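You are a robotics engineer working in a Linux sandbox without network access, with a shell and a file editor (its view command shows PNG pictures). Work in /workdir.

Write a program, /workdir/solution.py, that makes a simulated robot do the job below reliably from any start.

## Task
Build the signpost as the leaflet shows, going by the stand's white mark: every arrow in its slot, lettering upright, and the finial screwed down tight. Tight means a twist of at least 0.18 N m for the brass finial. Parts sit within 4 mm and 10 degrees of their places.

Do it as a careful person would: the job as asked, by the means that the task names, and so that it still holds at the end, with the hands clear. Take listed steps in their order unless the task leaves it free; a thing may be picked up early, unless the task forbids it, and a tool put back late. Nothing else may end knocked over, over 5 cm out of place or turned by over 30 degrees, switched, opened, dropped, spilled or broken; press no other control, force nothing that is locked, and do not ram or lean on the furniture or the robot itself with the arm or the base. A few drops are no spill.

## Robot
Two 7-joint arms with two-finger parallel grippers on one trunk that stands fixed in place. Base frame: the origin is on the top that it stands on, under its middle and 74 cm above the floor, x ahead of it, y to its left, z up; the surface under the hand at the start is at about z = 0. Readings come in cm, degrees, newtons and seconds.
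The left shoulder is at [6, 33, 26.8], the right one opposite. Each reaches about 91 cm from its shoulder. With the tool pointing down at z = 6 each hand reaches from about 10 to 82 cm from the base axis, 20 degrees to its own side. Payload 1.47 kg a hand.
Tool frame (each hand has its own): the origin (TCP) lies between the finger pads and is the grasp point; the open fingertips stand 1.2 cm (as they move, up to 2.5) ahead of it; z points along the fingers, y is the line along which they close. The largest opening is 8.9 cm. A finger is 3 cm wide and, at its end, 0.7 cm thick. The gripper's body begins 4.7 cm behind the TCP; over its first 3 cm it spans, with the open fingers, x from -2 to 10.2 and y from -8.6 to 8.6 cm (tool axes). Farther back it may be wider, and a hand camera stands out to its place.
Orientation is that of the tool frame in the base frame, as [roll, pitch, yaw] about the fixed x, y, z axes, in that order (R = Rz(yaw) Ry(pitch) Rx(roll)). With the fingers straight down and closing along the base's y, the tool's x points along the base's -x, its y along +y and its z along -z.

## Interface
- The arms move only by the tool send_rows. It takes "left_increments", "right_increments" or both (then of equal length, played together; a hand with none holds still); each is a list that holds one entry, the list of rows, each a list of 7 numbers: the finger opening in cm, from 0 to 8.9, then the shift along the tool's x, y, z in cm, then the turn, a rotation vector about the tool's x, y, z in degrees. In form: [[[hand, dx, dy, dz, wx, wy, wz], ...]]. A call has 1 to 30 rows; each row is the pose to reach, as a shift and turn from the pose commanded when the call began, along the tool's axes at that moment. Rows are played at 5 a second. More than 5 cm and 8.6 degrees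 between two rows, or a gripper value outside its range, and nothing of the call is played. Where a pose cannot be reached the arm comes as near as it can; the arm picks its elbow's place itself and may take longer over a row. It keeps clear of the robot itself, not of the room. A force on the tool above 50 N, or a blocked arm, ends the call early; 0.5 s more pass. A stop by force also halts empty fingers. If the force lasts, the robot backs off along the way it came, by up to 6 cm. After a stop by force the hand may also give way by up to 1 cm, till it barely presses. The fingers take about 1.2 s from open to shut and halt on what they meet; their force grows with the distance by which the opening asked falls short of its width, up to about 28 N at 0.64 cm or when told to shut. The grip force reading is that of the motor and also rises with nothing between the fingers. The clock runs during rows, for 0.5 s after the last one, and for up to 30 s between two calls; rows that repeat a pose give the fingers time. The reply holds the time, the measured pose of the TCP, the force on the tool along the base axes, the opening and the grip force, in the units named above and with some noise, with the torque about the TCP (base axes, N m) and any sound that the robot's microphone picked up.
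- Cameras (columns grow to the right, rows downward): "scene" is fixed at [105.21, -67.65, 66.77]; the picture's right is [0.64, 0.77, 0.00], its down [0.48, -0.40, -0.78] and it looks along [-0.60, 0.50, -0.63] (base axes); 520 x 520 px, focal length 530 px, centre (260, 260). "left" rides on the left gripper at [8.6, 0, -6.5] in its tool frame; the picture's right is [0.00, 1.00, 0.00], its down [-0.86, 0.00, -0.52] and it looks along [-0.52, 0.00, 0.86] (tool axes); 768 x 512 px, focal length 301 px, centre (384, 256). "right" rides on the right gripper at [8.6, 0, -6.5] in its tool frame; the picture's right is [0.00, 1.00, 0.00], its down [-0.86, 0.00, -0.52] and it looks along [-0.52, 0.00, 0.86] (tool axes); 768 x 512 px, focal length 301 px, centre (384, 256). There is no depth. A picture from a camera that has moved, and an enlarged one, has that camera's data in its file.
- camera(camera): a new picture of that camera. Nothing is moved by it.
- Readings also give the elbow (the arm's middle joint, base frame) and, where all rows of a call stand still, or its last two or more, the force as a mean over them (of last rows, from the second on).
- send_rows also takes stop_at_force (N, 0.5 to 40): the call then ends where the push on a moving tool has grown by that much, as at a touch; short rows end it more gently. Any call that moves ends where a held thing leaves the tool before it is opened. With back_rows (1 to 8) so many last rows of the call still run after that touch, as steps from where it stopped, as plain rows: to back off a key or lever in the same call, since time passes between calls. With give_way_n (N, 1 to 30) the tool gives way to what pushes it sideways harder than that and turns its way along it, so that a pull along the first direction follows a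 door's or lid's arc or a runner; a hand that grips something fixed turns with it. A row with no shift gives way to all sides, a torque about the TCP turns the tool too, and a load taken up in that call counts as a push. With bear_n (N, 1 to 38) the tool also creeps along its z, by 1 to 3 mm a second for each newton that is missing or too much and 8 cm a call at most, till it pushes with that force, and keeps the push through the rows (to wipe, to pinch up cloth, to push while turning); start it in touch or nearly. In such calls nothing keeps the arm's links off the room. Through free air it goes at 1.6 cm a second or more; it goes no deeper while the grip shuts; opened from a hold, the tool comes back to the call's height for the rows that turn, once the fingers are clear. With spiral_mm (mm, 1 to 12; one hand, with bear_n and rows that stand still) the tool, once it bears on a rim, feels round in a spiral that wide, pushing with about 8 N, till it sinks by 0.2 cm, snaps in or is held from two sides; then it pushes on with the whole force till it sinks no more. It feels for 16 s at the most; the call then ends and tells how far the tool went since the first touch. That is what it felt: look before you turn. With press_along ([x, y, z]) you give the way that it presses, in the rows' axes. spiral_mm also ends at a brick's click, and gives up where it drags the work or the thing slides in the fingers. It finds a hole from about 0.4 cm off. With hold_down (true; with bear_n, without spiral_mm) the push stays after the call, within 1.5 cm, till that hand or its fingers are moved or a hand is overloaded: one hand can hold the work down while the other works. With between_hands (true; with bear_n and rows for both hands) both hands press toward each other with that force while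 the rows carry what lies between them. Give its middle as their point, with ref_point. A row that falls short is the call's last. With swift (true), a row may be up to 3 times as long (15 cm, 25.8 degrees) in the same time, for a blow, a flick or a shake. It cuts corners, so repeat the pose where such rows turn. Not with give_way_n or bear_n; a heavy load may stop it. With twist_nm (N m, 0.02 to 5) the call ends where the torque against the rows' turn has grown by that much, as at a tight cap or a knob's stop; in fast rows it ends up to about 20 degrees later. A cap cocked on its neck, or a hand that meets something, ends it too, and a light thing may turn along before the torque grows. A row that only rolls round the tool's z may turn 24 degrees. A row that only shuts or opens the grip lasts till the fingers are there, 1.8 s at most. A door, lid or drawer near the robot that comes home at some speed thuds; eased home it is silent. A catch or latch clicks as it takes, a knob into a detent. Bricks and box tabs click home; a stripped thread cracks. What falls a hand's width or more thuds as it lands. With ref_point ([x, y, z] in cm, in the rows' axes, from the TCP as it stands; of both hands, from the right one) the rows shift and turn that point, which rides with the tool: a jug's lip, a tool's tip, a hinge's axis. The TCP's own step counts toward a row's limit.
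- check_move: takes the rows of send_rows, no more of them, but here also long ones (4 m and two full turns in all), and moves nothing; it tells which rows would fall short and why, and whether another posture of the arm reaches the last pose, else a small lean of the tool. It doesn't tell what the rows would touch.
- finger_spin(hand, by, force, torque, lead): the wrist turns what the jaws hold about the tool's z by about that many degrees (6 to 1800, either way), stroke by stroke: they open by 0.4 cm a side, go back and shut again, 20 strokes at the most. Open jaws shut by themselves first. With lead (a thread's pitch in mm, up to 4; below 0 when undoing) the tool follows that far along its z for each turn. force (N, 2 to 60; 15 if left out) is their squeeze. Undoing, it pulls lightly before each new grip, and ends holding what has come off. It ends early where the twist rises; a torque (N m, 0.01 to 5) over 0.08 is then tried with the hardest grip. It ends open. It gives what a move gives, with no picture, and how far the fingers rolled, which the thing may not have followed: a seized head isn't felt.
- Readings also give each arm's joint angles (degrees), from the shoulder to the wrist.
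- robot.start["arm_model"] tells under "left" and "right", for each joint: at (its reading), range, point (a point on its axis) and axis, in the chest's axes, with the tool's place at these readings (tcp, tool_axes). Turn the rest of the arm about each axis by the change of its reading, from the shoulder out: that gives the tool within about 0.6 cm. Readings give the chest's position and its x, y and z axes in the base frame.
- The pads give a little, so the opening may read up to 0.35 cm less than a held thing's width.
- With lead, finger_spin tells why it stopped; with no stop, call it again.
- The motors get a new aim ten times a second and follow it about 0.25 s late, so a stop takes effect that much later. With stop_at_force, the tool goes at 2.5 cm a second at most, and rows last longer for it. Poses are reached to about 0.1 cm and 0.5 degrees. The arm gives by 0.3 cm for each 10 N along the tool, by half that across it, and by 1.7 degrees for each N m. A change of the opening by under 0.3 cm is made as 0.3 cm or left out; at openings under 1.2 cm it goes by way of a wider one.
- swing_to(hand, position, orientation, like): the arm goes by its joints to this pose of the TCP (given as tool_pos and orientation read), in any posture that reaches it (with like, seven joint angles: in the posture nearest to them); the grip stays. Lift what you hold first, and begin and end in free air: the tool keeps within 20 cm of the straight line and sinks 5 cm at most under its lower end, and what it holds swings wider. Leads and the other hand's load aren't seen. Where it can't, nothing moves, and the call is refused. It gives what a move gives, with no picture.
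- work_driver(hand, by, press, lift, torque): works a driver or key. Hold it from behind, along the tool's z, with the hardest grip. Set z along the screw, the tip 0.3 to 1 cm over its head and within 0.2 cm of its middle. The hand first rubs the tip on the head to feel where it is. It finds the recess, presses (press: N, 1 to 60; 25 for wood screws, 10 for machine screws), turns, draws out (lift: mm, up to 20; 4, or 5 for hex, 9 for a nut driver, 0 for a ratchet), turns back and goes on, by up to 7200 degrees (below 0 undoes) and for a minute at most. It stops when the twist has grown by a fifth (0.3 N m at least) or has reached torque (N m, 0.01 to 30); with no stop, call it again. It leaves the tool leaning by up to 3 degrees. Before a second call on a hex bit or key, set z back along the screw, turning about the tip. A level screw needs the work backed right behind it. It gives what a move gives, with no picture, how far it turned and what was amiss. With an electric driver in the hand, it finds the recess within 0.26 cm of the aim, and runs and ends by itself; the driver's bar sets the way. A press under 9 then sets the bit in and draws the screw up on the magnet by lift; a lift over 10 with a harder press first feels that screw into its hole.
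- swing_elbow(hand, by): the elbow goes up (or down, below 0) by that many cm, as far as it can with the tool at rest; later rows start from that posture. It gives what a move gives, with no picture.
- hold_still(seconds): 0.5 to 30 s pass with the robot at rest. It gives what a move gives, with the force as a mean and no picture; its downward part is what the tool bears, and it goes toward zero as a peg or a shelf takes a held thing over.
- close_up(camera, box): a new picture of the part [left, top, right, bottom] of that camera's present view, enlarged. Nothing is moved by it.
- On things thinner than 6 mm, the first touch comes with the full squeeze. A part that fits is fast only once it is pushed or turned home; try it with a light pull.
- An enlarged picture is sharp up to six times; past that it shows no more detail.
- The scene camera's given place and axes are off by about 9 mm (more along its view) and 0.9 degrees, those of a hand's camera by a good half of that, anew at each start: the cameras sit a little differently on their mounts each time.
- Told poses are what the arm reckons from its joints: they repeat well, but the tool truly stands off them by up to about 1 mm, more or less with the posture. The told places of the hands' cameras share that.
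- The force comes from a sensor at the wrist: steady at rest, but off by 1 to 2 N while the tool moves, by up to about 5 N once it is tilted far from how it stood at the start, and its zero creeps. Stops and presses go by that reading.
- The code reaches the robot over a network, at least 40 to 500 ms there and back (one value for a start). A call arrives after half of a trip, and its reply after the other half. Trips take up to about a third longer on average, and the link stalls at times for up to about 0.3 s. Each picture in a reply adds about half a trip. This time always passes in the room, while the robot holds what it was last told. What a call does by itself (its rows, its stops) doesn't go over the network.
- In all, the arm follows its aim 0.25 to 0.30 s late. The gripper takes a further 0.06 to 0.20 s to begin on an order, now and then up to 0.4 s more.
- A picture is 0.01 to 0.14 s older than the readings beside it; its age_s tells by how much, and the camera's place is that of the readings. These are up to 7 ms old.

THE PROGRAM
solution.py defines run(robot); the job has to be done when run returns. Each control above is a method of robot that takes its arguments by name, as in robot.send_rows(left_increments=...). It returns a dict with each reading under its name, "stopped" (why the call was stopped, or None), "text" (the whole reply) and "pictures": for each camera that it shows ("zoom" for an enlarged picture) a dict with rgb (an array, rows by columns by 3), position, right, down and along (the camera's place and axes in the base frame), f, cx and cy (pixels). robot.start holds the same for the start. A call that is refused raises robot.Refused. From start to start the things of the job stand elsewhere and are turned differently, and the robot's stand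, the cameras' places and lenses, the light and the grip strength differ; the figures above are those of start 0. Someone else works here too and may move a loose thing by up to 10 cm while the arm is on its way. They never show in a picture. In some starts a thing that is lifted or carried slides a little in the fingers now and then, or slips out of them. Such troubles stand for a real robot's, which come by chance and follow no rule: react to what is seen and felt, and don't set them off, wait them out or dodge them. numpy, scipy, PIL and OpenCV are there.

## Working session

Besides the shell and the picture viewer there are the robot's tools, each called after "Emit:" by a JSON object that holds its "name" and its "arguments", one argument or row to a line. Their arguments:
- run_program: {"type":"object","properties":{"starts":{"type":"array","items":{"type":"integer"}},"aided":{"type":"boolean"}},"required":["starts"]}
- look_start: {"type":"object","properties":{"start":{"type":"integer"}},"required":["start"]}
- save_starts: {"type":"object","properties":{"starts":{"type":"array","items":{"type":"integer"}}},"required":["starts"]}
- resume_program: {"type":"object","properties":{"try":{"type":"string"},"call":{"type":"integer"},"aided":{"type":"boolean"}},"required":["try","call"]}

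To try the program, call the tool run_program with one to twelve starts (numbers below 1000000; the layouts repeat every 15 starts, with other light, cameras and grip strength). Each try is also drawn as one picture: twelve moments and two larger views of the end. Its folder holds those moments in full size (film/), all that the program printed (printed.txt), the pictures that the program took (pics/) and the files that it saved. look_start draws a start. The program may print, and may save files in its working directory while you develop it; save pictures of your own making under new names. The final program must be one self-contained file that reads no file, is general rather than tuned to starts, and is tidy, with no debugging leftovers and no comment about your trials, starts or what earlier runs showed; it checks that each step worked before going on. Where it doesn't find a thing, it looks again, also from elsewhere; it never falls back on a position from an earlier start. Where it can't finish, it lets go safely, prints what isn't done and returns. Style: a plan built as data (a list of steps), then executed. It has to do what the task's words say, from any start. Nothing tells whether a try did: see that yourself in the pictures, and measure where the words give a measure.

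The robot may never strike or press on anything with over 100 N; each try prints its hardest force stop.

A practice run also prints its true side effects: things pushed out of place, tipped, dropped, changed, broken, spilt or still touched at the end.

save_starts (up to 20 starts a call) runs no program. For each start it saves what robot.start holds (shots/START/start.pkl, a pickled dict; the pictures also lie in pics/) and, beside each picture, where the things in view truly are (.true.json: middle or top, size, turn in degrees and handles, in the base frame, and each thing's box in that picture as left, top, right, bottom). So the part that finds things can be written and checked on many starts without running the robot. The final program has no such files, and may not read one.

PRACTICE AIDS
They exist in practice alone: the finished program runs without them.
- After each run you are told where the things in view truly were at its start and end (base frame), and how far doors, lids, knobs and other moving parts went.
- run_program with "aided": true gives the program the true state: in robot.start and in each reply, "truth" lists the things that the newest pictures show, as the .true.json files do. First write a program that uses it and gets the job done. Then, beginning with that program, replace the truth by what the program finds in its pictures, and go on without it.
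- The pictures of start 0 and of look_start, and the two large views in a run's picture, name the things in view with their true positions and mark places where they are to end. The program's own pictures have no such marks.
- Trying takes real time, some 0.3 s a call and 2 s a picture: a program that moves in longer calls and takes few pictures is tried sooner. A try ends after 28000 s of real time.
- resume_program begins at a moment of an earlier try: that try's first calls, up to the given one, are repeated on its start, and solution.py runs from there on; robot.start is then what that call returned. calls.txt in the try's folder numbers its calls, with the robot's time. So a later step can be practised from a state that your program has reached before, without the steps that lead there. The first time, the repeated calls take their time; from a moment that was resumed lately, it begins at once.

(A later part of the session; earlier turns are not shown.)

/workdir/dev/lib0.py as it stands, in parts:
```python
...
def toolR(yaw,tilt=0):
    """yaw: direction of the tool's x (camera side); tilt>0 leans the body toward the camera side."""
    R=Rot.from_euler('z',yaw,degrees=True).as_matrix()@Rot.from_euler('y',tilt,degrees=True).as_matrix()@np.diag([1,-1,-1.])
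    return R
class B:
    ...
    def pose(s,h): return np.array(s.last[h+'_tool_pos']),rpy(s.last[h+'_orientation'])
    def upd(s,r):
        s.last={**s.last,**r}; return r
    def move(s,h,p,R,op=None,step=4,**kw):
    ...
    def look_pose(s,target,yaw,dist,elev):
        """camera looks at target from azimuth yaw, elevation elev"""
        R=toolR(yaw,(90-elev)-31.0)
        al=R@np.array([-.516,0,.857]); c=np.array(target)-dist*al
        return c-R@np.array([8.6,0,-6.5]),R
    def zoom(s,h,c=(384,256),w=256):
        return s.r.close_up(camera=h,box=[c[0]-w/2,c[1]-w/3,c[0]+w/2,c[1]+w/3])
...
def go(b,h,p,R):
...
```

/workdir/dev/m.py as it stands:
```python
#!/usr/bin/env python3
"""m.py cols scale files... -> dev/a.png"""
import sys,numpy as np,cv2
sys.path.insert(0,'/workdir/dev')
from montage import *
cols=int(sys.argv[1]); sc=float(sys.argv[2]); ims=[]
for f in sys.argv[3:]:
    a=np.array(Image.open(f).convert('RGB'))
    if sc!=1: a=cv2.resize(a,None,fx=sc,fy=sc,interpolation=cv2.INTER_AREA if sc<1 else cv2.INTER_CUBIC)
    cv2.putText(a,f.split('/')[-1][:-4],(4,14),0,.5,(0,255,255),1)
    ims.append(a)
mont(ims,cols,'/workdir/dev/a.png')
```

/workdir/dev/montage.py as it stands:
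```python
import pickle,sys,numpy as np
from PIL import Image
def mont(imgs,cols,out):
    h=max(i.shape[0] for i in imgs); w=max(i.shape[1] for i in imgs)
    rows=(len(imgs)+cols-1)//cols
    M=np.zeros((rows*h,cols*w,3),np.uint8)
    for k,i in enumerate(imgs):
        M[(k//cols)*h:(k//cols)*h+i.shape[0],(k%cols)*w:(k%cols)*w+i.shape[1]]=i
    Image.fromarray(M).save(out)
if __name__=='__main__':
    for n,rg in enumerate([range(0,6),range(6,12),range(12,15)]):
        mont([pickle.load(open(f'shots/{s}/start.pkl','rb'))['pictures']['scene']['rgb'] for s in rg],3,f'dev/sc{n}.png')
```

View /workdir/dev/b.png

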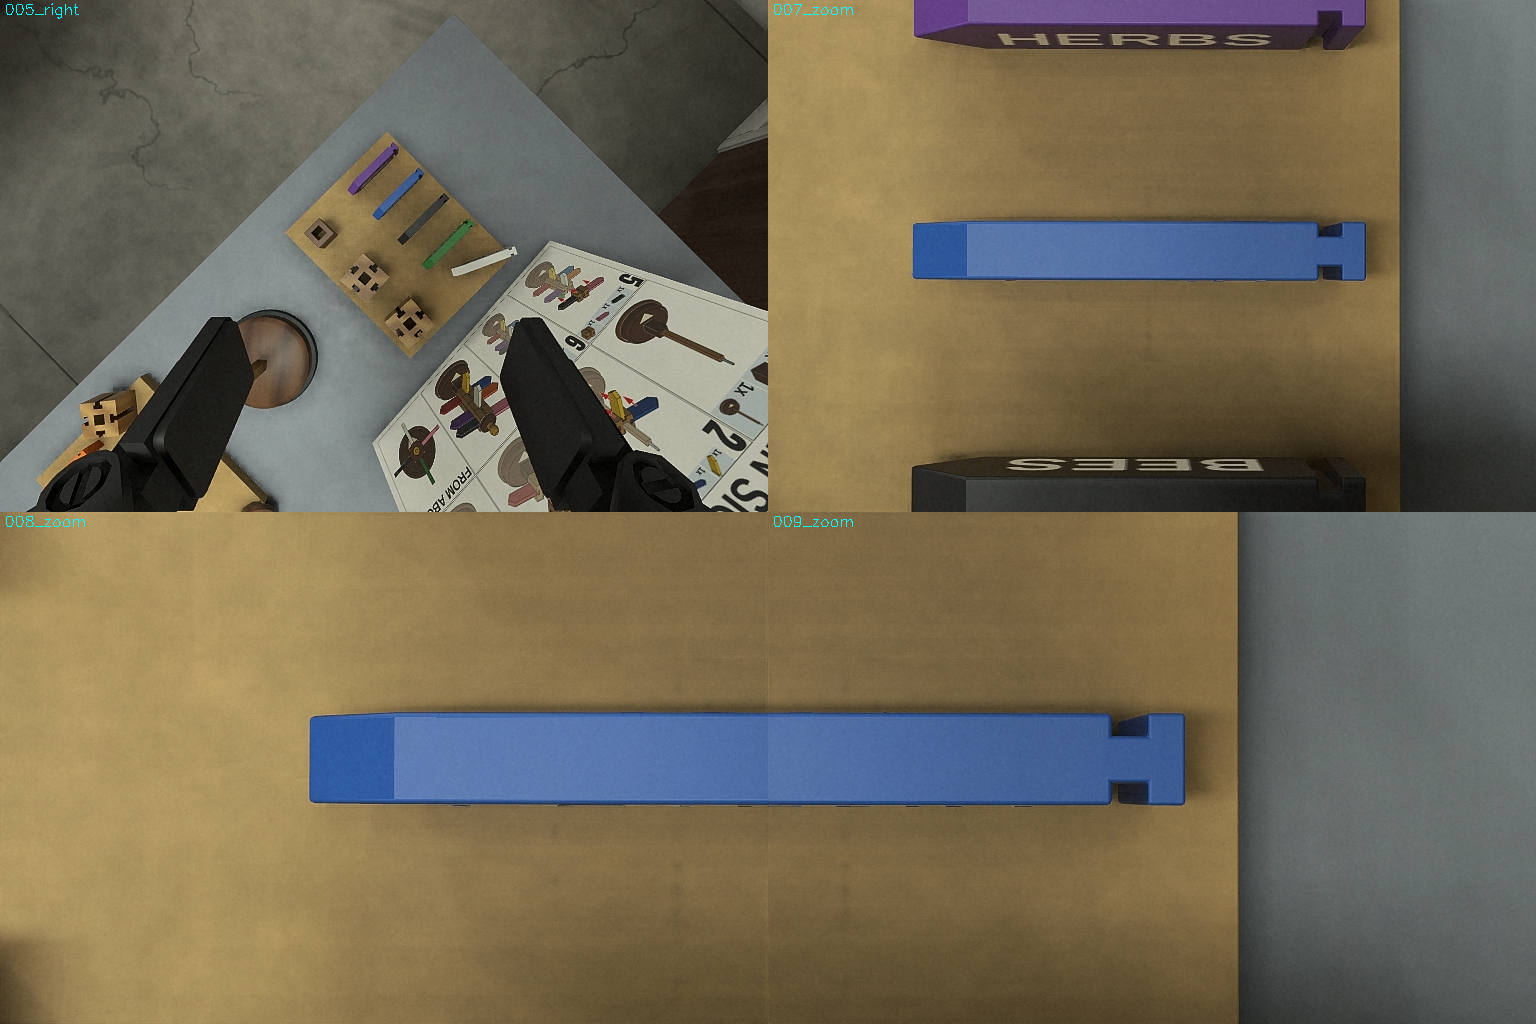

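View /workdir/dev/c.png

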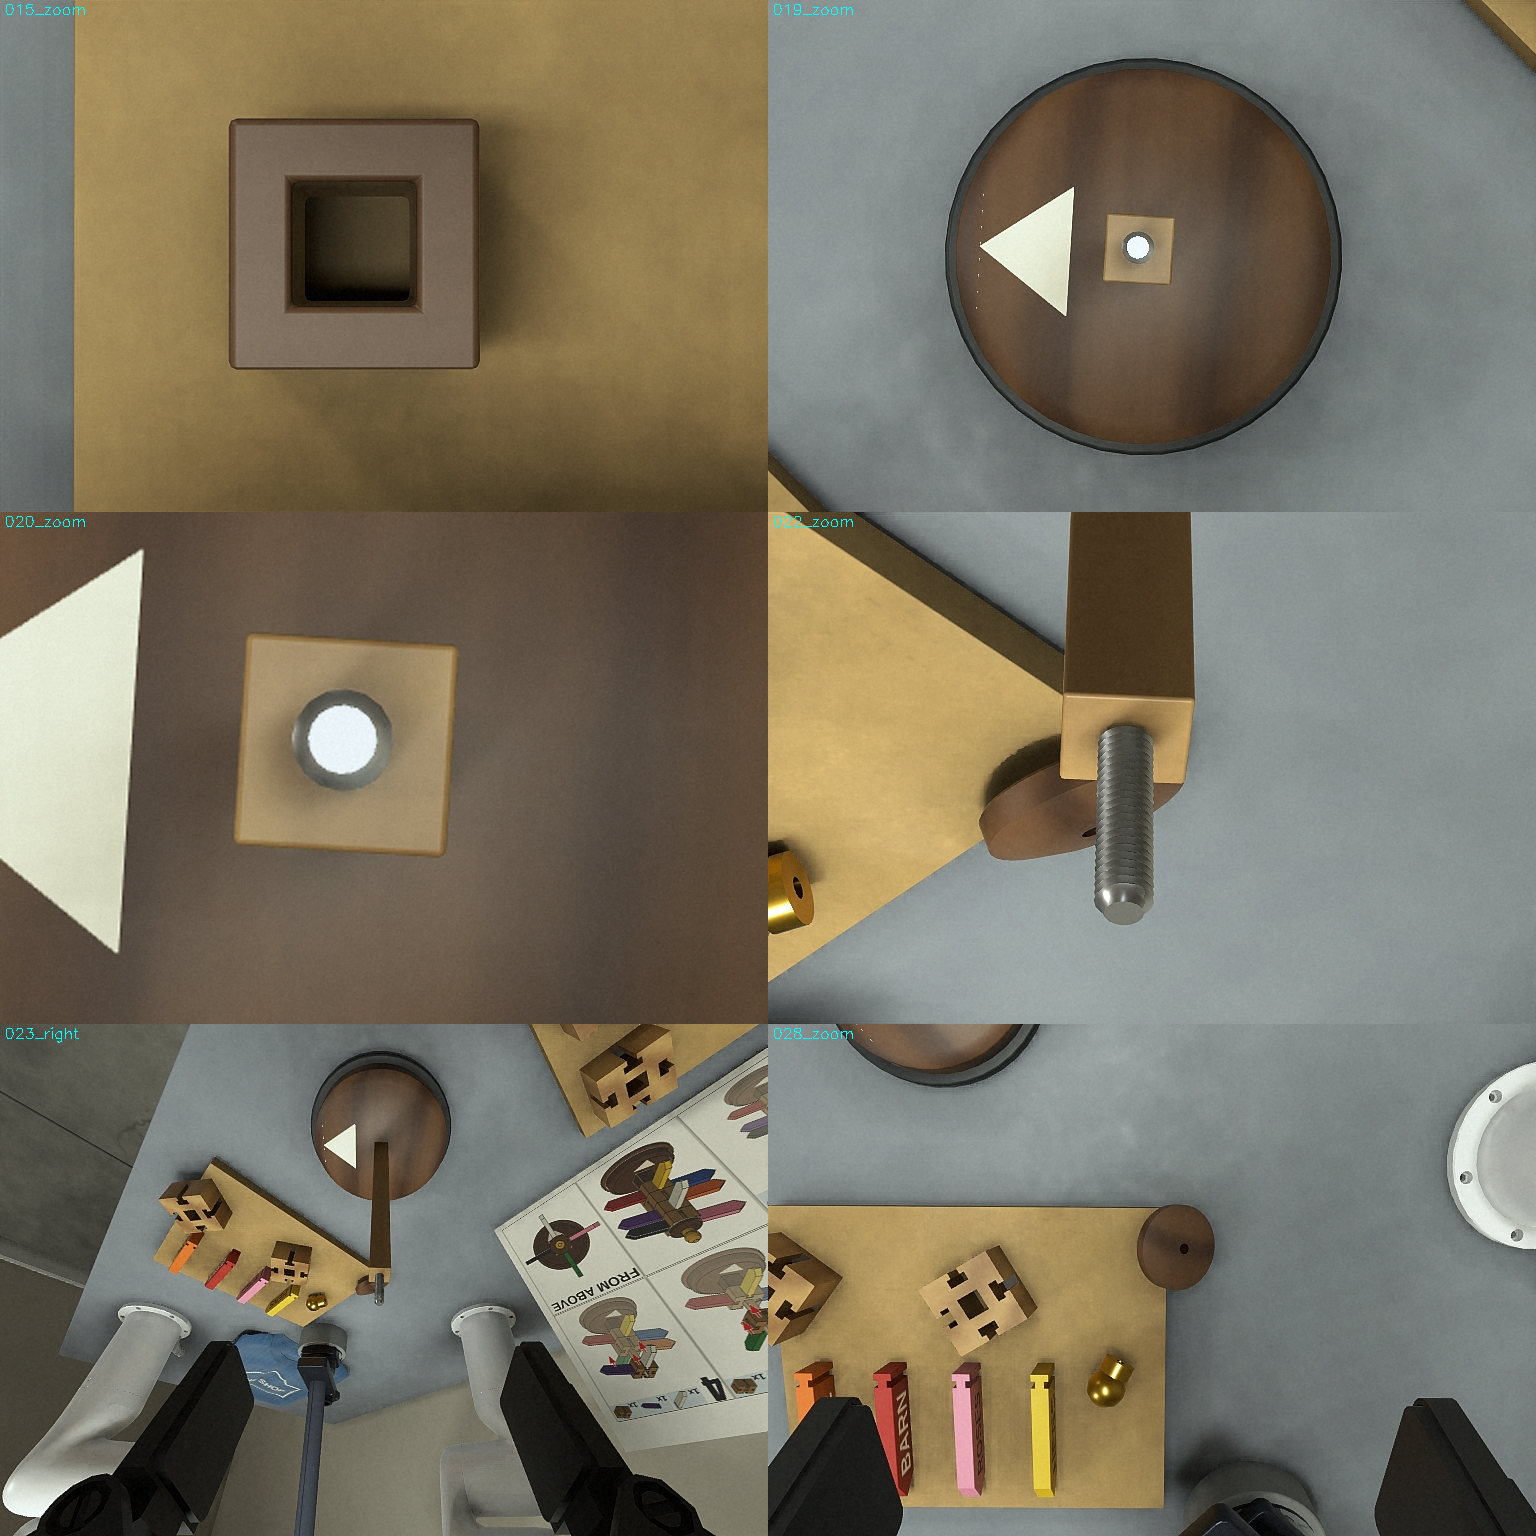

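View /workdir/dev/a.png

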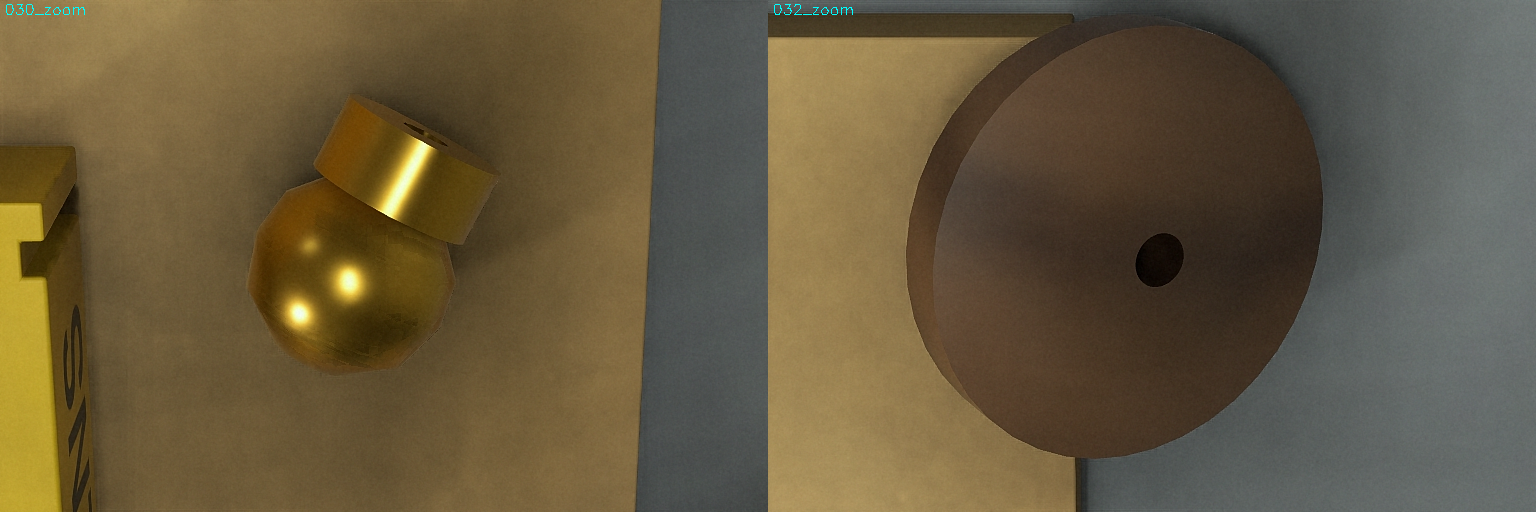

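```bash
cd /workdir; cat dev/lib0.py > solution.py; cat >> solution.py <<'E'
def run(robot):
    b=B(robot)
    b.move('left',[35,35,40],toolR(180))
    b.move('right',[50,-35,42],toolR(180))
    go(b,'right',[42,-22,36],toolR(0,0))
    p,R=b.look_pose([44,-22,44],90,36,0)
    go(b,'left',p,R)
    for yaw in (0,-90):
        for op in (8.9,5,3,1.2):
            b.move('right',[42,-22,36],toolR(yaw,0),op=op)
            r=b.move('right',[42,-22,36],toolR(yaw,0),op=op)
            print(r['right_tool_pos'],r['right_orientation'],r['right_opening'])
            b.zoom('left',w=360)
            if yaw==0: robot.camera(camera='right')
        robot.camera(camera='left')
    b.move('left',[35,35,40],toolR(90))
    b.move('right',[42,-22,36],toolR(0,0),op=8.9)
    def look(tgt,yaw,dist,el,w=192):
        p,R=b.look_pose(tgt,yaw,dist,el)
        go(b,'right',p,R)
        b.zoom('right',w=w)
    b.move('right',[25,-15,40],toolR(-90,0),op=8.9)
    look([16.4,4.6,3],-135,22,50,200)
    look([19.1,-11.1,2],-135,24,50,128)
    look([15.9,-1.2,3],-135,24,70,128)
    look([27.5,15.7,3],-135,30,65,200)
E
```

```text
(no output)
```

Emit:
{"name": "run_program", "arguments": {
  "starts": [8],
  "aided": true
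}}

```text
start 8: the program ran to its end; ended at 55 s after 45 calls; force stops 0; side effects: none; picture: runs/005_start8/film.png
truly, at the start (base frame, cm): signpost stand middle [43.2, -12.5, 11.6], turned 177.0 degrees; post collar middle [62.2, -21.2, 3.7], turned 135.0 degrees; slotted block middle [55.9, -27.6, 3.4], turned 139.0 degrees; slotted block middle [36.0, 9.6, 3.4], turned -83.0 degrees; slotted block middle [49.5, -33.9, 3.4], turned 132.0 degrees; slotted block middle [26.0, 0.6, 3.4], turned -15.0 degrees; arrow sign middle [23.8, 12.0, 3.0], turned 135.0 degrees; arrow sign middle [68.1, -32.3, 3.0], turned 135.0 degrees; arrow sign middle [16.4, 4.6, 3.0], turned 135.0 degrees; arrow sign middle [60.7, -39.6, 3.0], turned 135.0 degrees; arrow sign middle [27.5, 15.7, 3.0], turned 135.0 degrees; arrow sign middle [71.8, -28.6, 3.0], turned 135.0 degrees; arrow sign middle [58.3, -44.8, 3.0], turned 111.0 degrees; arrow sign middle [20.1, 8.3, 3.0], turned 135.0 degrees; arrow sign middle [64.4, -35.9, 3.0], turned 135.0 degrees; brass finial middle [15.9, -1.2, 3.0], turned -148.0 degrees
truly, at the end (base frame, cm): signpost stand middle [43.2, -12.5, 11.6], turned 177.0 degrees; post collar middle [62.2, -21.2, 3.7], turned 135.0 degrees; slotted block middle [55.9, -27.6, 3.4], turned 139.0 degrees; slotted block middle [36.0, 9.6, 3.4], turned -83.0 degrees; slotted block middle [49.5, -33.9, 3.4], turned 132.0 degrees; slotted block middle [26.0, 0.6, 3.4], turned -15.0 degrees; arrow sign middle [23.8, 12.0, 3.0], turned 135.0 degrees; arrow sign middle [68.1, -32.3, 3.0], turned 135.0 degrees; arrow sign middle [16.4, 4.6, 3.0], turned 135.0 degrees; arrow sign middle [60.7, -39.6, 3.0], turned 135.0 degrees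; arrow sign middle [27.5, 15.7, 3.0], turned 135.0 degrees; arrow sign middle [71.8, -28.6, 3.0], turned 135.0 degrees; arrow sign middle [58.3, -44.8, 3.0], turned 111.0 degrees; arrow sign middle [20.1, 8.3, 3.0], turned 135.0 degrees; arrow sign middle [64.4, -35.9, 3.0], turned 135.0 degrees; post roof middle [19.1, -11.1, 2.0], turned -151.0 degrees
right [ 42 -22  36] ik [ 17. -19.   0. 115.   0.  85.  17.] 0.0 got [15.9, -19.5, 0.9, 114.9, 0.2, 84.6, 16.7] [42.0, -22.04, 36.01] None 8.8
left [44.  4. 48.] ik [ 14. -17.  -0. 113.  59.  75.  92.] 0.0 got [12.3, -16.8, 1.5, 112.7, 59.8, 75.3, 91.9] [44.07, 4.02, 47.98] None 15.6
[42.0, -21.9, 35.9] [-179.7, 0.2, 0.4] 8.88
[42.0, -22.02, 36.02] [179.9, -0.1, -0.1] 5.01
[42.01, -22.05, 36.02] [179.9, -0.1, -0.1] 3.0
[42.03, -21.89, 35.97] [179.9, -0.1, 0.4] 1.2
[41.96, -22.05, 36.0] [180.0, -0.1, -90.1] 8.88
[42.01, -21.98, 35.98] [180.0, -0.1, -90.1] 5.01
[42.03, -21.99, 35.97] [-180.0, -0.1, -89.6] 3.0
[42.03, -22.0, 35.97] [-180.0, -0.2, -90.1] 1.2
right [13.1  1.3 14.8] ik [  81.  -22.   -0.  155.   -8.   40. -138.] 0.0 got [79.9, -21.7, 0.7, 154.7, -7.5, 39.9, -139.0] [13.11, 1.3, 14.75] None 51.3
refused [ 14.9 -15.3  15.3] (np.float64(16.91386244830881), array([ 35.63332731, -81.52724752,  33.74350559, 176.58546688,
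        34.70990592,  75.45011601, 172.        ]), np.float64(0.1519386244830881)) it found no way there; nothing moved
right [15.2 -1.9 17.5] ik [  71.  -17.   -0.  142.    5.   65. -157.] 0.0 got [70.2, -16.8, 0.3, 141.7, 5.2, 65.0, -157.1] [15.16, -1.94, 17.53] None 53.1
right [24.1 12.3 22.8] ik [  67.    8.    0.  107.    2.   71. -159.] 0.0 got [67.3, 8.3, -0.2, 105.9, 2.4, 71.8, -158.7] [24.12, 12.36, 22.78] None 54.8
```

```bash
cd /workdir; cat > dev/util.py <<'E'
import json,numpy as np,cv2,glob
from PIL import Image
def load(f):
    d=json.load(open(f[:-4]+'.json')); d={k:(np.array(v) if isinstance(v,list) else v) for k,v in d.items()}
    d['rgb']=np.array(Image.open(f).convert('RGB')); return d
def proj(p,X):
    X=np.array(X,float)-p['position']; z=X@p['along']
    return np.stack([p['cx']+p['f']*(X@p['right'])/z,p['cy']+p['f']*(X@p['down'])/z],-1)
E
ls runs/005_start8/pics/*.png | xargs -n1 basename | tr '\n' ' '; python3 - <<'E'
import sys; sys.path.insert(0,'dev')
from util import *; from montage import mont
F=sorted(glob.glob('runs/005_start8/pics/*zoom.png'))
ims=[]
for f in [F[0],F[1],F[4],F[5],F[6],F[7]]:
    p=load(f); a=p['rgb'].copy(); a=(255*(a/255)**.6).astype(np.uint8)
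    for x in range(-10,13,2):
        u=proj(p,[[42+x,-22,32],[42+x,-22,60]]).astype(int); cv2.line(a,tuple(u[0]),tuple(u[1]),(255,0,0) if x==0 else (0,255,0),1)
    for z in range(-2,24,2):
        u=proj(p,[[32,-22,36+z],[54,-22,36+z]]).astype(int); cv2.line(a,tuple(u[0]),tuple(u[1]),(255,0,0) if z==0 else (0,255,0),1)
    a=cv2.addWeighted(a,.4,(255*(p['rgb']/255)**.6).astype(np.uint8),.6,0)
    ims.append(a[::-1,::-1][:,130:650])
mont(ims,3,'dev/a.png')
E
```

```text
000_left.png 000_right.png 000_scene.png 009_zoom.png 010_right.png 013_zoom.png 014_right.png 018_zoom.png 019_right.png 022_zoom.png 023_right.png 024_left.png 028_zoom.png 031_zoom.png 035_zoom.png 038_zoom.png 039_left.png 047_zoom.png 049_zoom.png 051_zoom.png 053_zoom.png 
```

View /workdir/dev/a.png

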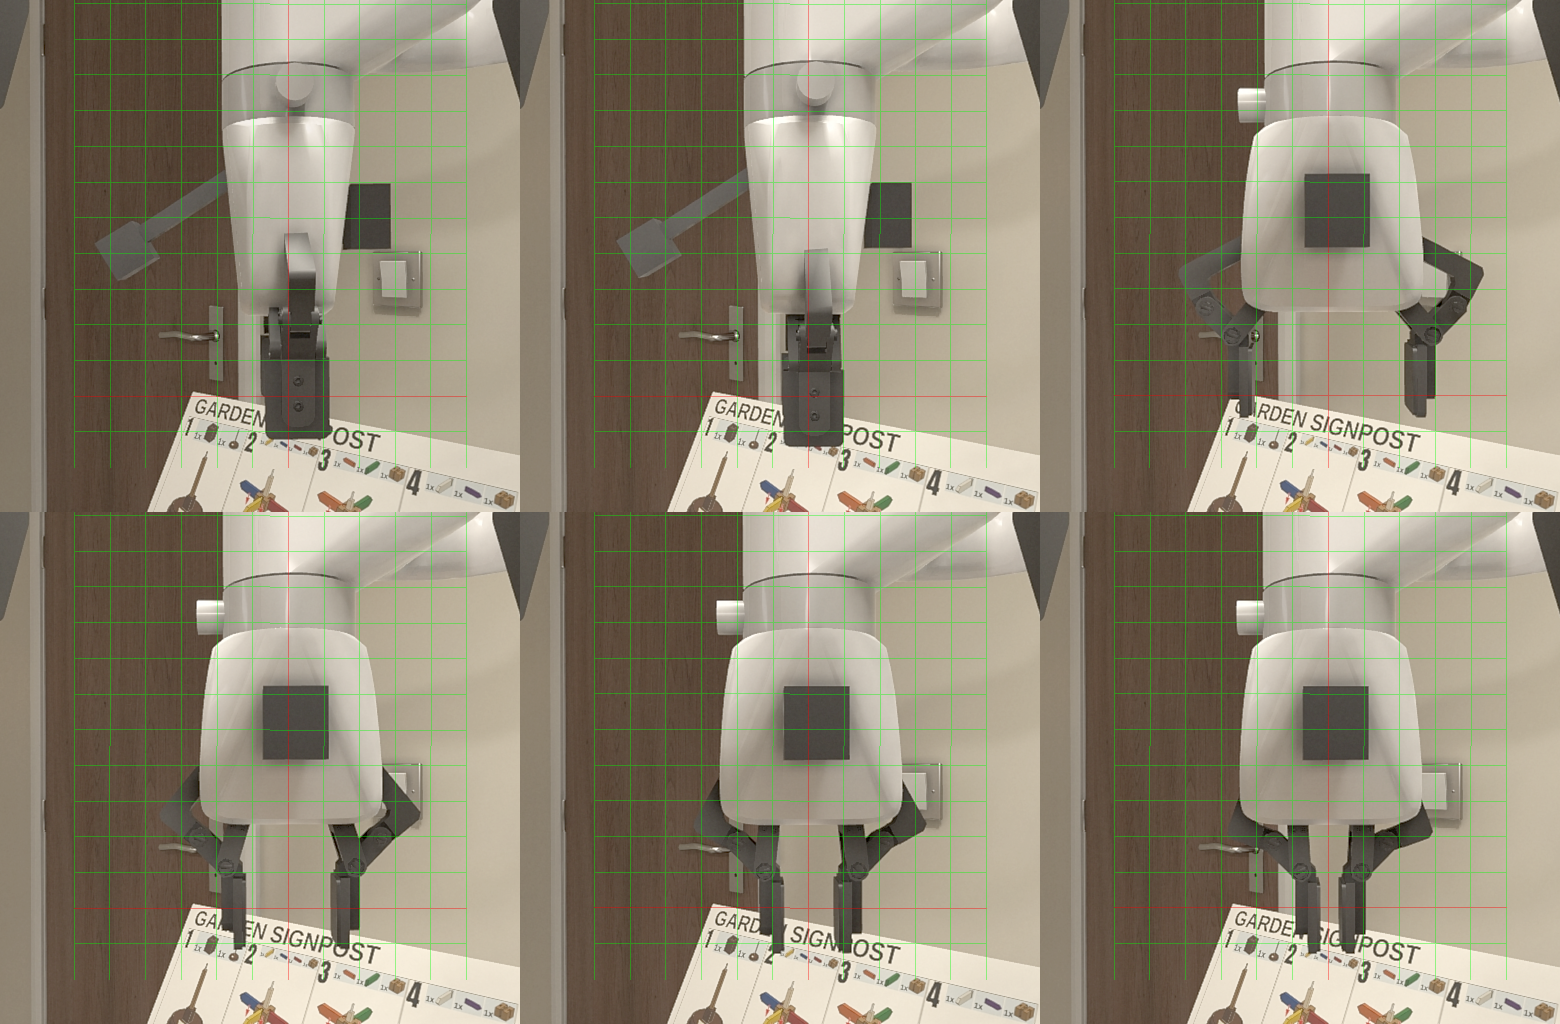

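```bash
cd /workdir; P=runs/005_start8/pics; dev/m.py 2 0.85 $P/047_zoom.png $P/051_zoom.png $P/053_zoom.png $P/014_right.png $P/019_right.png $P/023_right.png
```

```text
(no output)
```

View /workdir/dev/a.png

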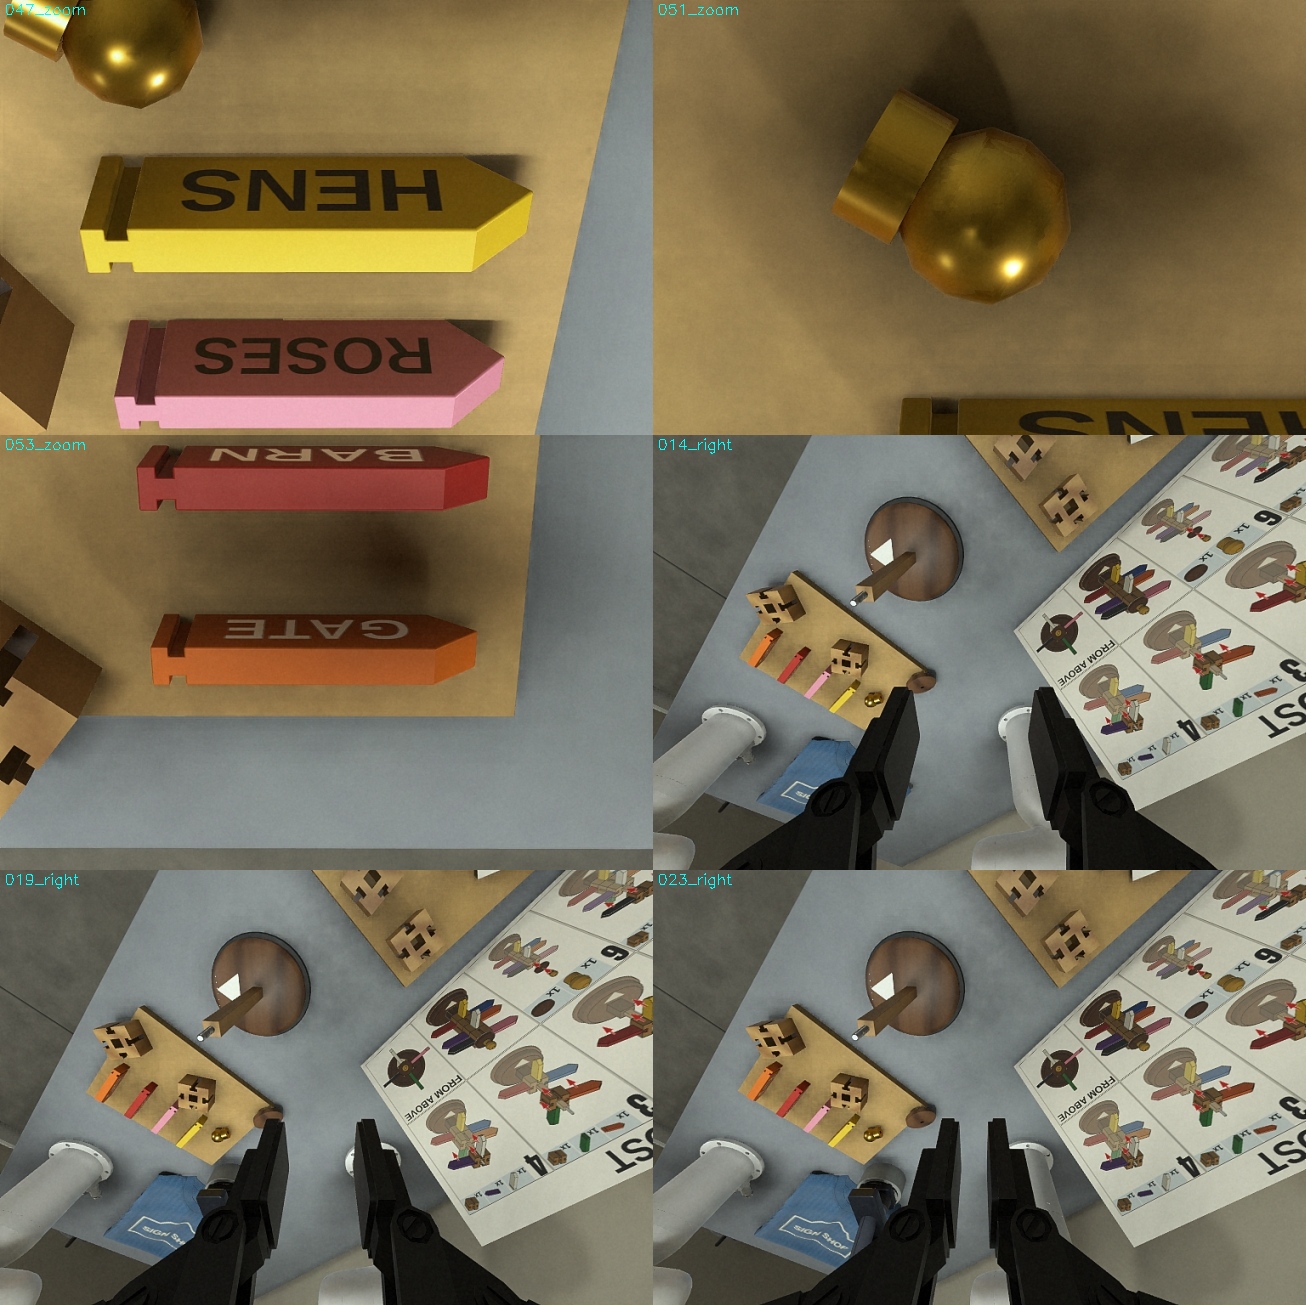

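```bash
cd /workdir; cat dev/lib0.py > solution.py; cat >> solution.py <<'E'
def run(robot):
    b=B(robot)
    b.move('left',[35,35,40],toolR(180))
    b.move('right',[50,-35,42],toolR(180))
    go(b,'right',[50,-25,30],toolR(0,0))
    def rows(rr,**kw):
        r=b.upd(robot.send_rows(right_increments=[[[8.9,*map(float,x)] for x in rr]],**kw))
        print(np.round(rr[-1],2),len(rr),r['right_tool_pos'],r['right_orientation'],r['right_ft_force'],r['clock'],r['right_joint angles'])
    Z=[0]*6
    for k in range(3): rows([Z])
    rows([Z]*5)
    for k in range(3):
        r=b.upd(robot.hold_still(seconds=1)); print('hold',r['right_tool_pos'],r['right_orientation'])
    for k in range(6): rows([[.02,0,0,0,0,0]])
    for k in range(6): rows([[0,.02,0,0,0,0]])
    for k in range(6): rows([[0,-.02,0,0,0,0]])
    for k in range(4): rows([[0,0,.3,0,0,0]])
    for k in range(3): rows([[0,0,-.3,0,0,0]]*3)
    for k in range(3): rows([[0,0,0,0,0,.2]])
    for k in range(3): rows([[0,0,1,0,0,0]],stop_at_force=3)
    rng=np.random.default_rng(0)
    for t in range(4):
        p=np.array([50,-25,30])+rng.uniform(-3,3,3)
        print('target',p.round(2))
        for k in range(4):
            r=b.move('right',p,toolR(0,0)); print('   ',(np.array(r['right_tool_pos'])-p).round(2),r['right_orientation'])
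E
```

```text
(no output)
```

Emit:
{"name": "run_program", "arguments": {
  "starts": [8],
  "aided": true
}}

```text
start 8: the program ran to its end; ended at 60 s after 57 calls; force stops 0; side effects: none; picture: runs/006_start8/film.png
truly, at the start (base frame, cm): signpost stand middle [43.2, -12.5, 11.6], turned 177.0 degrees; post collar middle [62.2, -21.2, 3.7], turned 135.0 degrees; slotted block middle [55.9, -27.6, 3.4], turned 139.0 degrees; slotted block middle [36.0, 9.6, 3.4], turned -83.0 degrees; slotted block middle [49.5, -33.9, 3.4], turned 132.0 degrees; slotted block middle [26.0, 0.6, 3.4], turned -15.0 degrees; arrow sign middle [23.8, 12.0, 3.0], turned 135.0 degrees; arrow sign middle [68.1, -32.3, 3.0], turned 135.0 degrees; arrow sign middle [16.4, 4.6, 3.0], turned 135.0 degrees; arrow sign middle [60.7, -39.6, 3.0], turned 135.0 degrees; arrow sign middle [27.5, 15.7, 3.0], turned 135.0 degrees; arrow sign middle [71.8, -28.6, 3.0], turned 135.0 degrees; arrow sign middle [58.3, -44.8, 3.0], turned 111.0 degrees; arrow sign middle [20.1, 8.3, 3.0], turned 135.0 degrees; arrow sign middle [64.4, -35.9, 3.0], turned 135.0 degrees; brass finial middle [15.9, -1.2, 3.0], turned -148.0 degrees
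truly, at the end (base frame, cm): signpost stand middle [43.2, -12.5, 11.6], turned 177.0 degrees; post collar middle [62.2, -21.2, 3.7], turned 135.0 degrees; slotted block middle [55.9, -27.6, 3.4], turned 139.0 degrees; slotted block middle [36.0, 9.6, 3.4], turned -83.0 degrees; slotted block middle [49.5, -33.9, 3.4], turned 132.0 degrees; slotted block middle [26.0, 0.6, 3.4], turned -15.0 degrees; arrow sign middle [23.8, 12.0, 3.0], turned 135.0 degrees; arrow sign middle [68.1, -32.3, 3.0], turned 135.0 degrees; arrow sign middle [16.4, 4.6, 3.0], turned 135.0 degrees; arrow sign middle [60.7, -39.6, 3.0], turned 135.0 degrees; arrow sign middle [27.5, 15.7, 3.0], turned 135.0 degrees; arrow sign middle [71.8, -28.6, 3.0], turned 135.0 degrees; arrow sign middle [58.3, -44.8, 3.0], turned 111.0 degrees; arrow sign middle [20.1, 8.3, 3.0], turned 135.0 degrees; arrow sign middle [64.4, -35.9, 3.0], turned 135.0 degrees; post roof middle [19.1, -11.1, 2.0], turned -151.0 degrees
13, -25.0, 29.72] [-179.9, 0.1, -0.1] [-0.2, -0.2, -0.1] 33.5 [7.3, -5.8, 2.8, 111.9, 0.4, 74.0, 10.0]
[0.  0.  0.3 0.  0.  0. ] 1 [50.14, -25.0, 29.4] [-179.9, 0.2, -0.1] [-0.1, -0.1, -0.1] 34.4 [7.3, -5.8, 2.8, 112.4, 0.4, 73.5, 10.0]
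[0.  0.  0.3 0.  0.  0. ] 1 [50.13, -24.98, 29.04] [-179.9, 0.2, -0.1] [-0.2, -0.4, 0.1] 35.3 [7.3, -5.7, 2.8, 112.9, 0.4, 73.0, 10.0]
[0.  0.  0.3 0.  0.  0. ] 1 [50.12, -24.99, 28.83] [-179.9, 0.2, -0.1] [-0.2, 0.1, -0.2] 36.1 [7.3, -5.7, 2.8, 113.3, 0.4, 72.6, 10.0]
[ 0.   0.  -0.3  0.   0.   0. ] 3 [50.12, -25.0, 29.12] [-179.9, 0.1, -0.1] [-0.2, -0.1, -0.2] 37.4 [7.3, -5.8, 2.8, 112.9, 0.4, 73.0, 10.0]
[ 0.   0.  -0.3  0.   0.   0. ] 3 [50.12, -25.01, 29.41] [-179.9, 0.1, -0.1] [0.0, -0.3, -0.3] 38.6 [7.3, -5.8, 2.8, 112.4, 0.4, 73.5, 10.0]
[ 0.   0.  -0.3  0.   0.   0. ] 3 [50.12, -24.99, 29.7] [-179.9, 0.1, -0.1] [0.1, 0.0, -0.2] 39.9 [7.3, -5.9, 2.8, 112.0, 0.4, 74.0, 10.0]
[0.  0.  0.  0.  0.  0.2] 1 [50.12, -24.99, 29.69] [-179.9, 0.1, -0.1] [0.1, 0.0, -0.3] 40.7 [7.3, -5.9, 2.8, 112.0, 0.4, 74.0, 10.0]
[0.  0.  0.  0.  0.  0.2] 1 [50.12, -24.99, 29.69] [-179.9, 0.1, -0.6] [-0.1, 0.0, -0.3] 41.6 [7.2, -5.9, 2.8, 112.0, 0.4, 74.0, 10.5]
[0.  0.  0.  0.  0.  0.2] 1 [50.12, -24.98, 29.69] [-179.9, 0.1, -0.6] [-0.1, 0.0, -0.4] 42.5 [7.2, -5.9, 2.8, 112.0, 0.4, 74.0, 10.5]
[0 0 1 0 0 0] 1 [50.15, -25.0, 28.69] [-179.9, 0.2, -0.6] [0.0, 0.0, -0.1] 43.5 [7.2, -5.7, 2.9, 113.4, 0.4, 72.4, 10.5]
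[0 0 1 0 0 0] 1 [50.11, -24.98, 27.63] [-179.9, 0.2, -0.6] [-0.1, 0.3, 0.1] 44.6 [7.2, -5.4, 2.9, 114.9, 0.4, 70.7, 10.5]
[0 0 1 0 0 0] 1 [50.12, -24.98, 26.68] [-179.9, 0.2, -0.6] [-0.1, 0.0, 0.0] 45.6 [7.2, -5.2, 2.9, 116.2, 0.4, 69.1, 10.5]
target [ 50.82 -26.38  27.25]
    [-0.    0.01  0.01] [179.8, -0.2, -0.1]
    [0.01 0.01 0.  ] [-179.9, 0.1, -0.1]
    [0.01 0.02 0.  ] [-179.9, 0.1, -0.1]
    [-0.06 -0.04 -0.01] [179.7, -0.2, 0.4]
target [ 47.1  -23.12  32.48]
    [-0.06 -0.02  0.01] [-179.9, -0.2, -0.1]
    [0.07 0.02 0.04] [-179.8, -0.1, 0.0]
    [ 0.06  0.   -0.08] [179.8, 0.3, 0.0]
    [-0.07 -0.1   0.07] [-179.8, -0.1, -0.1]
target [ 50.64 -23.62  30.26]
    [ 0.07  0.02 -0.05] [179.8, 0.3, 0.0]
    [0.02 0.02 0.07] [-179.8, -0.1, 0.0]
    [-0.05 -0.02 -0.07] [-179.8, -0.1, 0.0]
    [0.02 0.05 0.05] [179.4, -0.1, 0.0]
target [ 52.61 -23.1   27.02]
    [-0.01  0.05 -0.04] [-179.7, 0.1, 0.1]
    [-0.03  0.01  0.03] [-180.0, -0.2, 0.0]
    [-0.02 -0.01  0.01] [-180.0, -0.2, 0.0]
    [-0.01 -0.02  0.  ] [-179.9, 0.5, 0.0]
```

```bash
cd /workdir; cat $(ls -d runs/* | tail -1)/printed.txt | cut -c1-170 | head -42
```

```text
right [ 50 -25  30] ik [ 10.  -6.   0. 112.  -0.  74.  10.] 0.0 got [7.3, -6.1, 2.8, 111.9, 0.4, 74.4, 10.0] [49.98, -24.97, 29.96] None 8.1
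[0 0 0 0 0 0] 1 [50.0, -25.0, 29.97] [-179.9, 0.1, -0.1] [-0.1, -0.4, -0.2] 9.0 [7.3, -6.1, 2.8, 111.9, 0.4, 74.4, 10.0]
[0 0 0 0 0 0] 1 [50.0, -25.0, 29.97] [-179.9, 0.1, -0.1] [-0.2, -0.3, -0.3] 9.8 [7.3, -6.1, 2.8, 111.9, 0.4, 74.4, 10.0]
[0 0 0 0 0 0] 1 [50.0, -25.0, 29.97] [-179.9, 0.1, -0.1] [-0.1, -0.3, -0.2] 10.7 [7.3, -6.1, 2.8, 111.9, 0.4, 74.4, 10.0]
[0 0 0 0 0 0] 5 [50.0, -25.0, 29.97] [-179.9, 0.1, -0.1] [-0.1, -0.2, -0.2] 12.4 [7.3, -6.1, 2.8, 111.9, 0.4, 74.4, 10.0]
hold [50.0, -25.0, 29.97] [-179.9, 0.1, -0.1]
hold [50.0, -25.0, 29.97] [-179.9, 0.1, -0.1]
hold [50.0, -25.0, 29.97] [-179.9, 0.1, -0.1]
[0.02 0.   0.   0.   0.   0.  ] 1 [50.0, -25.0, 29.97] [-179.9, 0.1, -0.1] [-0.1, -0.3, -0.3] 18.0 [7.3, -6.1, 2.8, 111.9, 0.4, 74.4, 10.0]
[0.02 0.   0.   0.   0.   0.  ] 1 [50.0, -25.0, 29.97] [-179.9, 0.1, -0.1] [-0.1, -0.4, -0.2] 18.8 [7.3, -6.1, 2.8, 111.9, 0.4, 74.4, 10.0]
[0.02 0.   0.   0.   0.   0.  ] 1 [50.0, -25.0, 29.97] [-179.9, 0.1, -0.1] [-0.2, -0.3, -0.2] 19.7 [7.3, -6.1, 2.8, 111.9, 0.4, 74.4, 10.0]
[0.02 0.   0.   0.   0.   0.  ] 1 [50.13, -25.02, 29.97] [-179.9, 0.2, -0.1] [0.0, -0.3, -0.2] 20.5 [7.3, -5.8, 2.8, 111.6, 0.4, 74.4, 10.0]
[0.02 0.   0.   0.   0.   0.  ] 1 [50.13, -25.01, 29.99] [-179.9, 0.1, -0.1] [-0.1, -0.2, -0.2] 21.4 [7.3, -5.9, 2.8, 111.6, 0.4, 74.4, 10.0]
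[0.02 0.   0.   0.   0.   0.  ] 1 [50.13, -25.01, 29.98] [-179.9, 0.1, -0.1] [-0.1, -0.3, -0.1] 22.4 [7.3, -5.9, 2.8, 111.6, 0.4, 74.4, 10.0]
[0.   0.02 0.   0.   0.   0.  ] 1 [50.13, -25.01, 29.98] [-179.9, 0.1, -0.1] [-0.1, -0.3, -0.2] 23.3 [7.3, -5.9, 2.8, 111.6, 0.4, 74.4, 10.0]
[0.   0.02 0.   0.   0.   0.  ] 1 [50.13, -25.01, 29.98] [-179.9, 0.1, -0.1] [-0.1, -0.3, -0.2] 24.1 [7.3, -5.9, 2.8, 111.6, 0.4, 74.4, 10.0]
[0.   0.02 0.   0.   0.   0.  ] 1 [50.13, -25.01, 29.98] [-179.9, 0.1, -0.1] [0.0, -0.3, -0.1] 25.0 [7.3, -5.9, 2.8, 111.6, 0.4, 74.4, 10.0]
[0.   0.02 0.   0.   0.   0.  ] 1 [50.13, -25.01, 29.98] [-179.9, 0.1, -0.1] [-0.1, -0.2, -0.1] 25.8 [7.3, -5.9, 2.8, 111.6, 0.4, 74.4, 10.0]
[0.   0.02 0.   0.   0.   0.  ] 1 [50.1, -25.17, 29.96] [-179.9, 0.1, -0.1] [-0.2, -0.1, -0.2] 26.7 [7.2, -6.0, 2.7, 111.7, 0.4, 74.4, 9.8]
[0.   0.02 0.   0.   0.   0.  ] 1 [50.11, -25.16, 29.96] [-179.9, 0.1, -0.1] [-0.2, -0.1, -0.3] 27.5 [7.2, -5.9, 2.7, 111.7, 0.4, 74.4, 9.8]
[ 0.   -0.02  0.    0.    0.    0.  ] 1 [50.11, -25.15, 29.96] [-179.9, 0.1, -0.1] [-0.1, -0.1, -0.2] 28.4 [7.2, -5.9, 2.7, 111.7, 0.4, 74.4, 9.8]
[ 0.   -0.02  0.    0.    0.    0.  ] 1 [50.1, -25.15, 29.96] [-179.9, 0.1, -0.1] [-0.1, -0.1, -0.3] 29.2 [7.2, -5.9, 2.7, 111.7, 0.4, 74.4, 9.8]
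[ 0.   -0.02  0.    0.    0.    0.  ] 1 [50.11, -25.16, 29.96] [-179.9, 0.1, -0.1] [-0.2, -0.2, -0.2] 30.1 [7.2, -5.9, 2.7, 111.7, 0.4, 74.4, 9.8]
[ 0.   -0.02  0.    0.    0.    0.  ] 1 [50.12, -25.0, 29.94] [-179.9, 0.1, -0.1] [-0.3, 0.0, -0.2] 30.9 [7.3, -5.9, 2.8, 111.6, 0.4, 74.4, 10.0]
[ 0.   -0.02  0.    0.    0.    0.  ] 1 [50.12, -25.01, 29.95] [-179.9, 0.1, -0.1] [-0.4, 0.1, -0.2] 31.8 [7.3, -5.9, 2.8, 111.6, 0.4, 74.4, 10.0]
[ 0.   -0.02  0.    0.    0.    0.  ] 1 [50.12, -25.01, 29.95] [-179.9, 0.1, -0.1] [-0.4, 0.0, -0.2] 32.7 [7.3, -5.9, 2.8, 111.6, 0.4, 74.4, 10.0]
[0.  0.  0.3 0.  0.  0. ] 1 [50.13, -25.0, 29.72] [-179.9, 0.1, -0.1] [-0.2, -0.2, -0.1] 33.5 [7.3, -5.8, 2.8, 111.9, 0.4, 74.0, 10.0]
[0.  0.  0.3 0.  0.  0. ] 1 [50.14, -25.0, 29.4] [-179.9, 0.2, -0.1] [-0.1, -0.1, -0.1] 34.4 [7.3, -5.8, 2.8, 112.4, 0.4, 73.5, 10.0]
[0.  0.  0.3 0.  0.  0. ] 1 [50.13, -24.98, 29.04] [-179.9, 0.2, -0.1] [-0.2, -0.4, 0.1] 35.3 [7.3, -5.7, 2.8, 112.9, 0.4, 73.0, 10.0]
[0.  0.  0.3 0.  0.  0. ] 1 [50.12, -24.99, 28.83] [-179.9, 0.2, -0.1] [-0.2, 0.1, -0.2] 36.1 [7.3, -5.7, 2.8, 113.3, 0.4, 72.6, 10.0]
[ 0.   0.  -0.3  0.   0.   0. ] 3 [50.12, -25.0, 29.12] [-179.9, 0.1, -0.1] [-0.2, -0.1, -0.2] 37.4 [7.3, -5.8, 2.8, 112.9, 0.4, 73.0, 10.0]
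[ 0.   0.  -0.3  0.   0.   0. ] 3 [50.12, -25.01, 29.41] [-179.9, 0.1, -0.1] [0.0, -0.3, -0.3] 38.6 [7.3, -5.8, 2.8, 112.4, 0.4, 73.5, 10.0]
[ 0.   0.  -0.3  0.   0.   0. ] 3 [50.12, -24.99, 29.7] [-179.9, 0.1, -0.1] [0.1, 0.0, -0.2] 39.9 [7.3, -5.9, 2.8, 112.0, 0.4, 74.0, 10.0]
[0.  0.  0.  0.  0.  0.2] 1 [50.12, -24.99, 29.69] [-179.9, 0.1, -0.1] [0.1, 0.0, -0.3] 40.7 [7.3, -5.9, 2.8, 112.0, 0.4, 74.0, 10.0]
[0.  0.  0.  0.  0.  0.2] 1 [50.12, -24.99, 29.69] [-179.9, 0.1, -0.6] [-0.1, 0.0, -0.3] 41.6 [7.2, -5.9, 2.8, 112.0, 0.4, 74.0, 10.5]
[0.  0.  0.  0.  0.  0.2] 1 [50.12, -24.98, 29.69] [-179.9, 0.1, -0.6] [-0.1, 0.0, -0.4] 42.5 [7.2, -5.9, 2.8, 112.0, 0.4, 74.0, 10.5]
[0 0 1 0 0 0] 1 [50.15, -25.0, 28.69] [-179.9, 0.2, -0.6] [0.0, 0.0, -0.1] 43.5 [7.2, -5.7, 2.9, 113.4, 0.4, 72.4, 10.5]
[0 0 1 0 0 0] 1 [50.11, -24.98, 27.63] [-179.9, 0.2, -0.6] [-0.1, 0.3, 0.1] 44.6 [7.2, -5.4, 2.9, 114.9, 0.4, 70.7, 10.5]
[0 0 1 0 0 0] 1 [50.12, -24.98, 26.68] [-179.9, 0.2, -0.6] [-0.1, 0.0, 0.0] 45.6 [7.2, -5.2, 2.9, 116.2, 0.4, 69.1, 10.5]
target [ 50.82 -26.38  27.25]
    [-0.    0.01  0.01] [179.8, -0.2, -0.1]
    [0.01 0.01 0.  ] [-179.9, 0.1, -0.1]
```

```bash
cd /workdir; ls runs/005_start8/pics | grep true | head -3
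cat dev/lib0.py > solution.py; cat >> solution.py <<'E'
def run(robot):
    b=B(robot)
    p,R=b.pose('left'); b.move('left',[p[0],p[1],40],R); b.move('left',[25,48,40],R)
    p,R=b.pose('right'); b.move('right',[p[0],p[1],42],R)
    T=[]
    for c in [(58,-38),(38,-20),(20,-2)]:
        R=toolR(45,-31); p=np.array([*c,52])-R@np.array([8.6,0,-6.5])
        go(b,'right',p,R)
        T.append(robot.camera(camera='right')['truth'])
        robot.close_up(camera='right',box=[184,40,584,306.67])
    T.append(robot.camera(camera='scene')['truth'])
    pickle.dump(T,open('truth.pkl','wb'))
E
```

```text
(no output)
```

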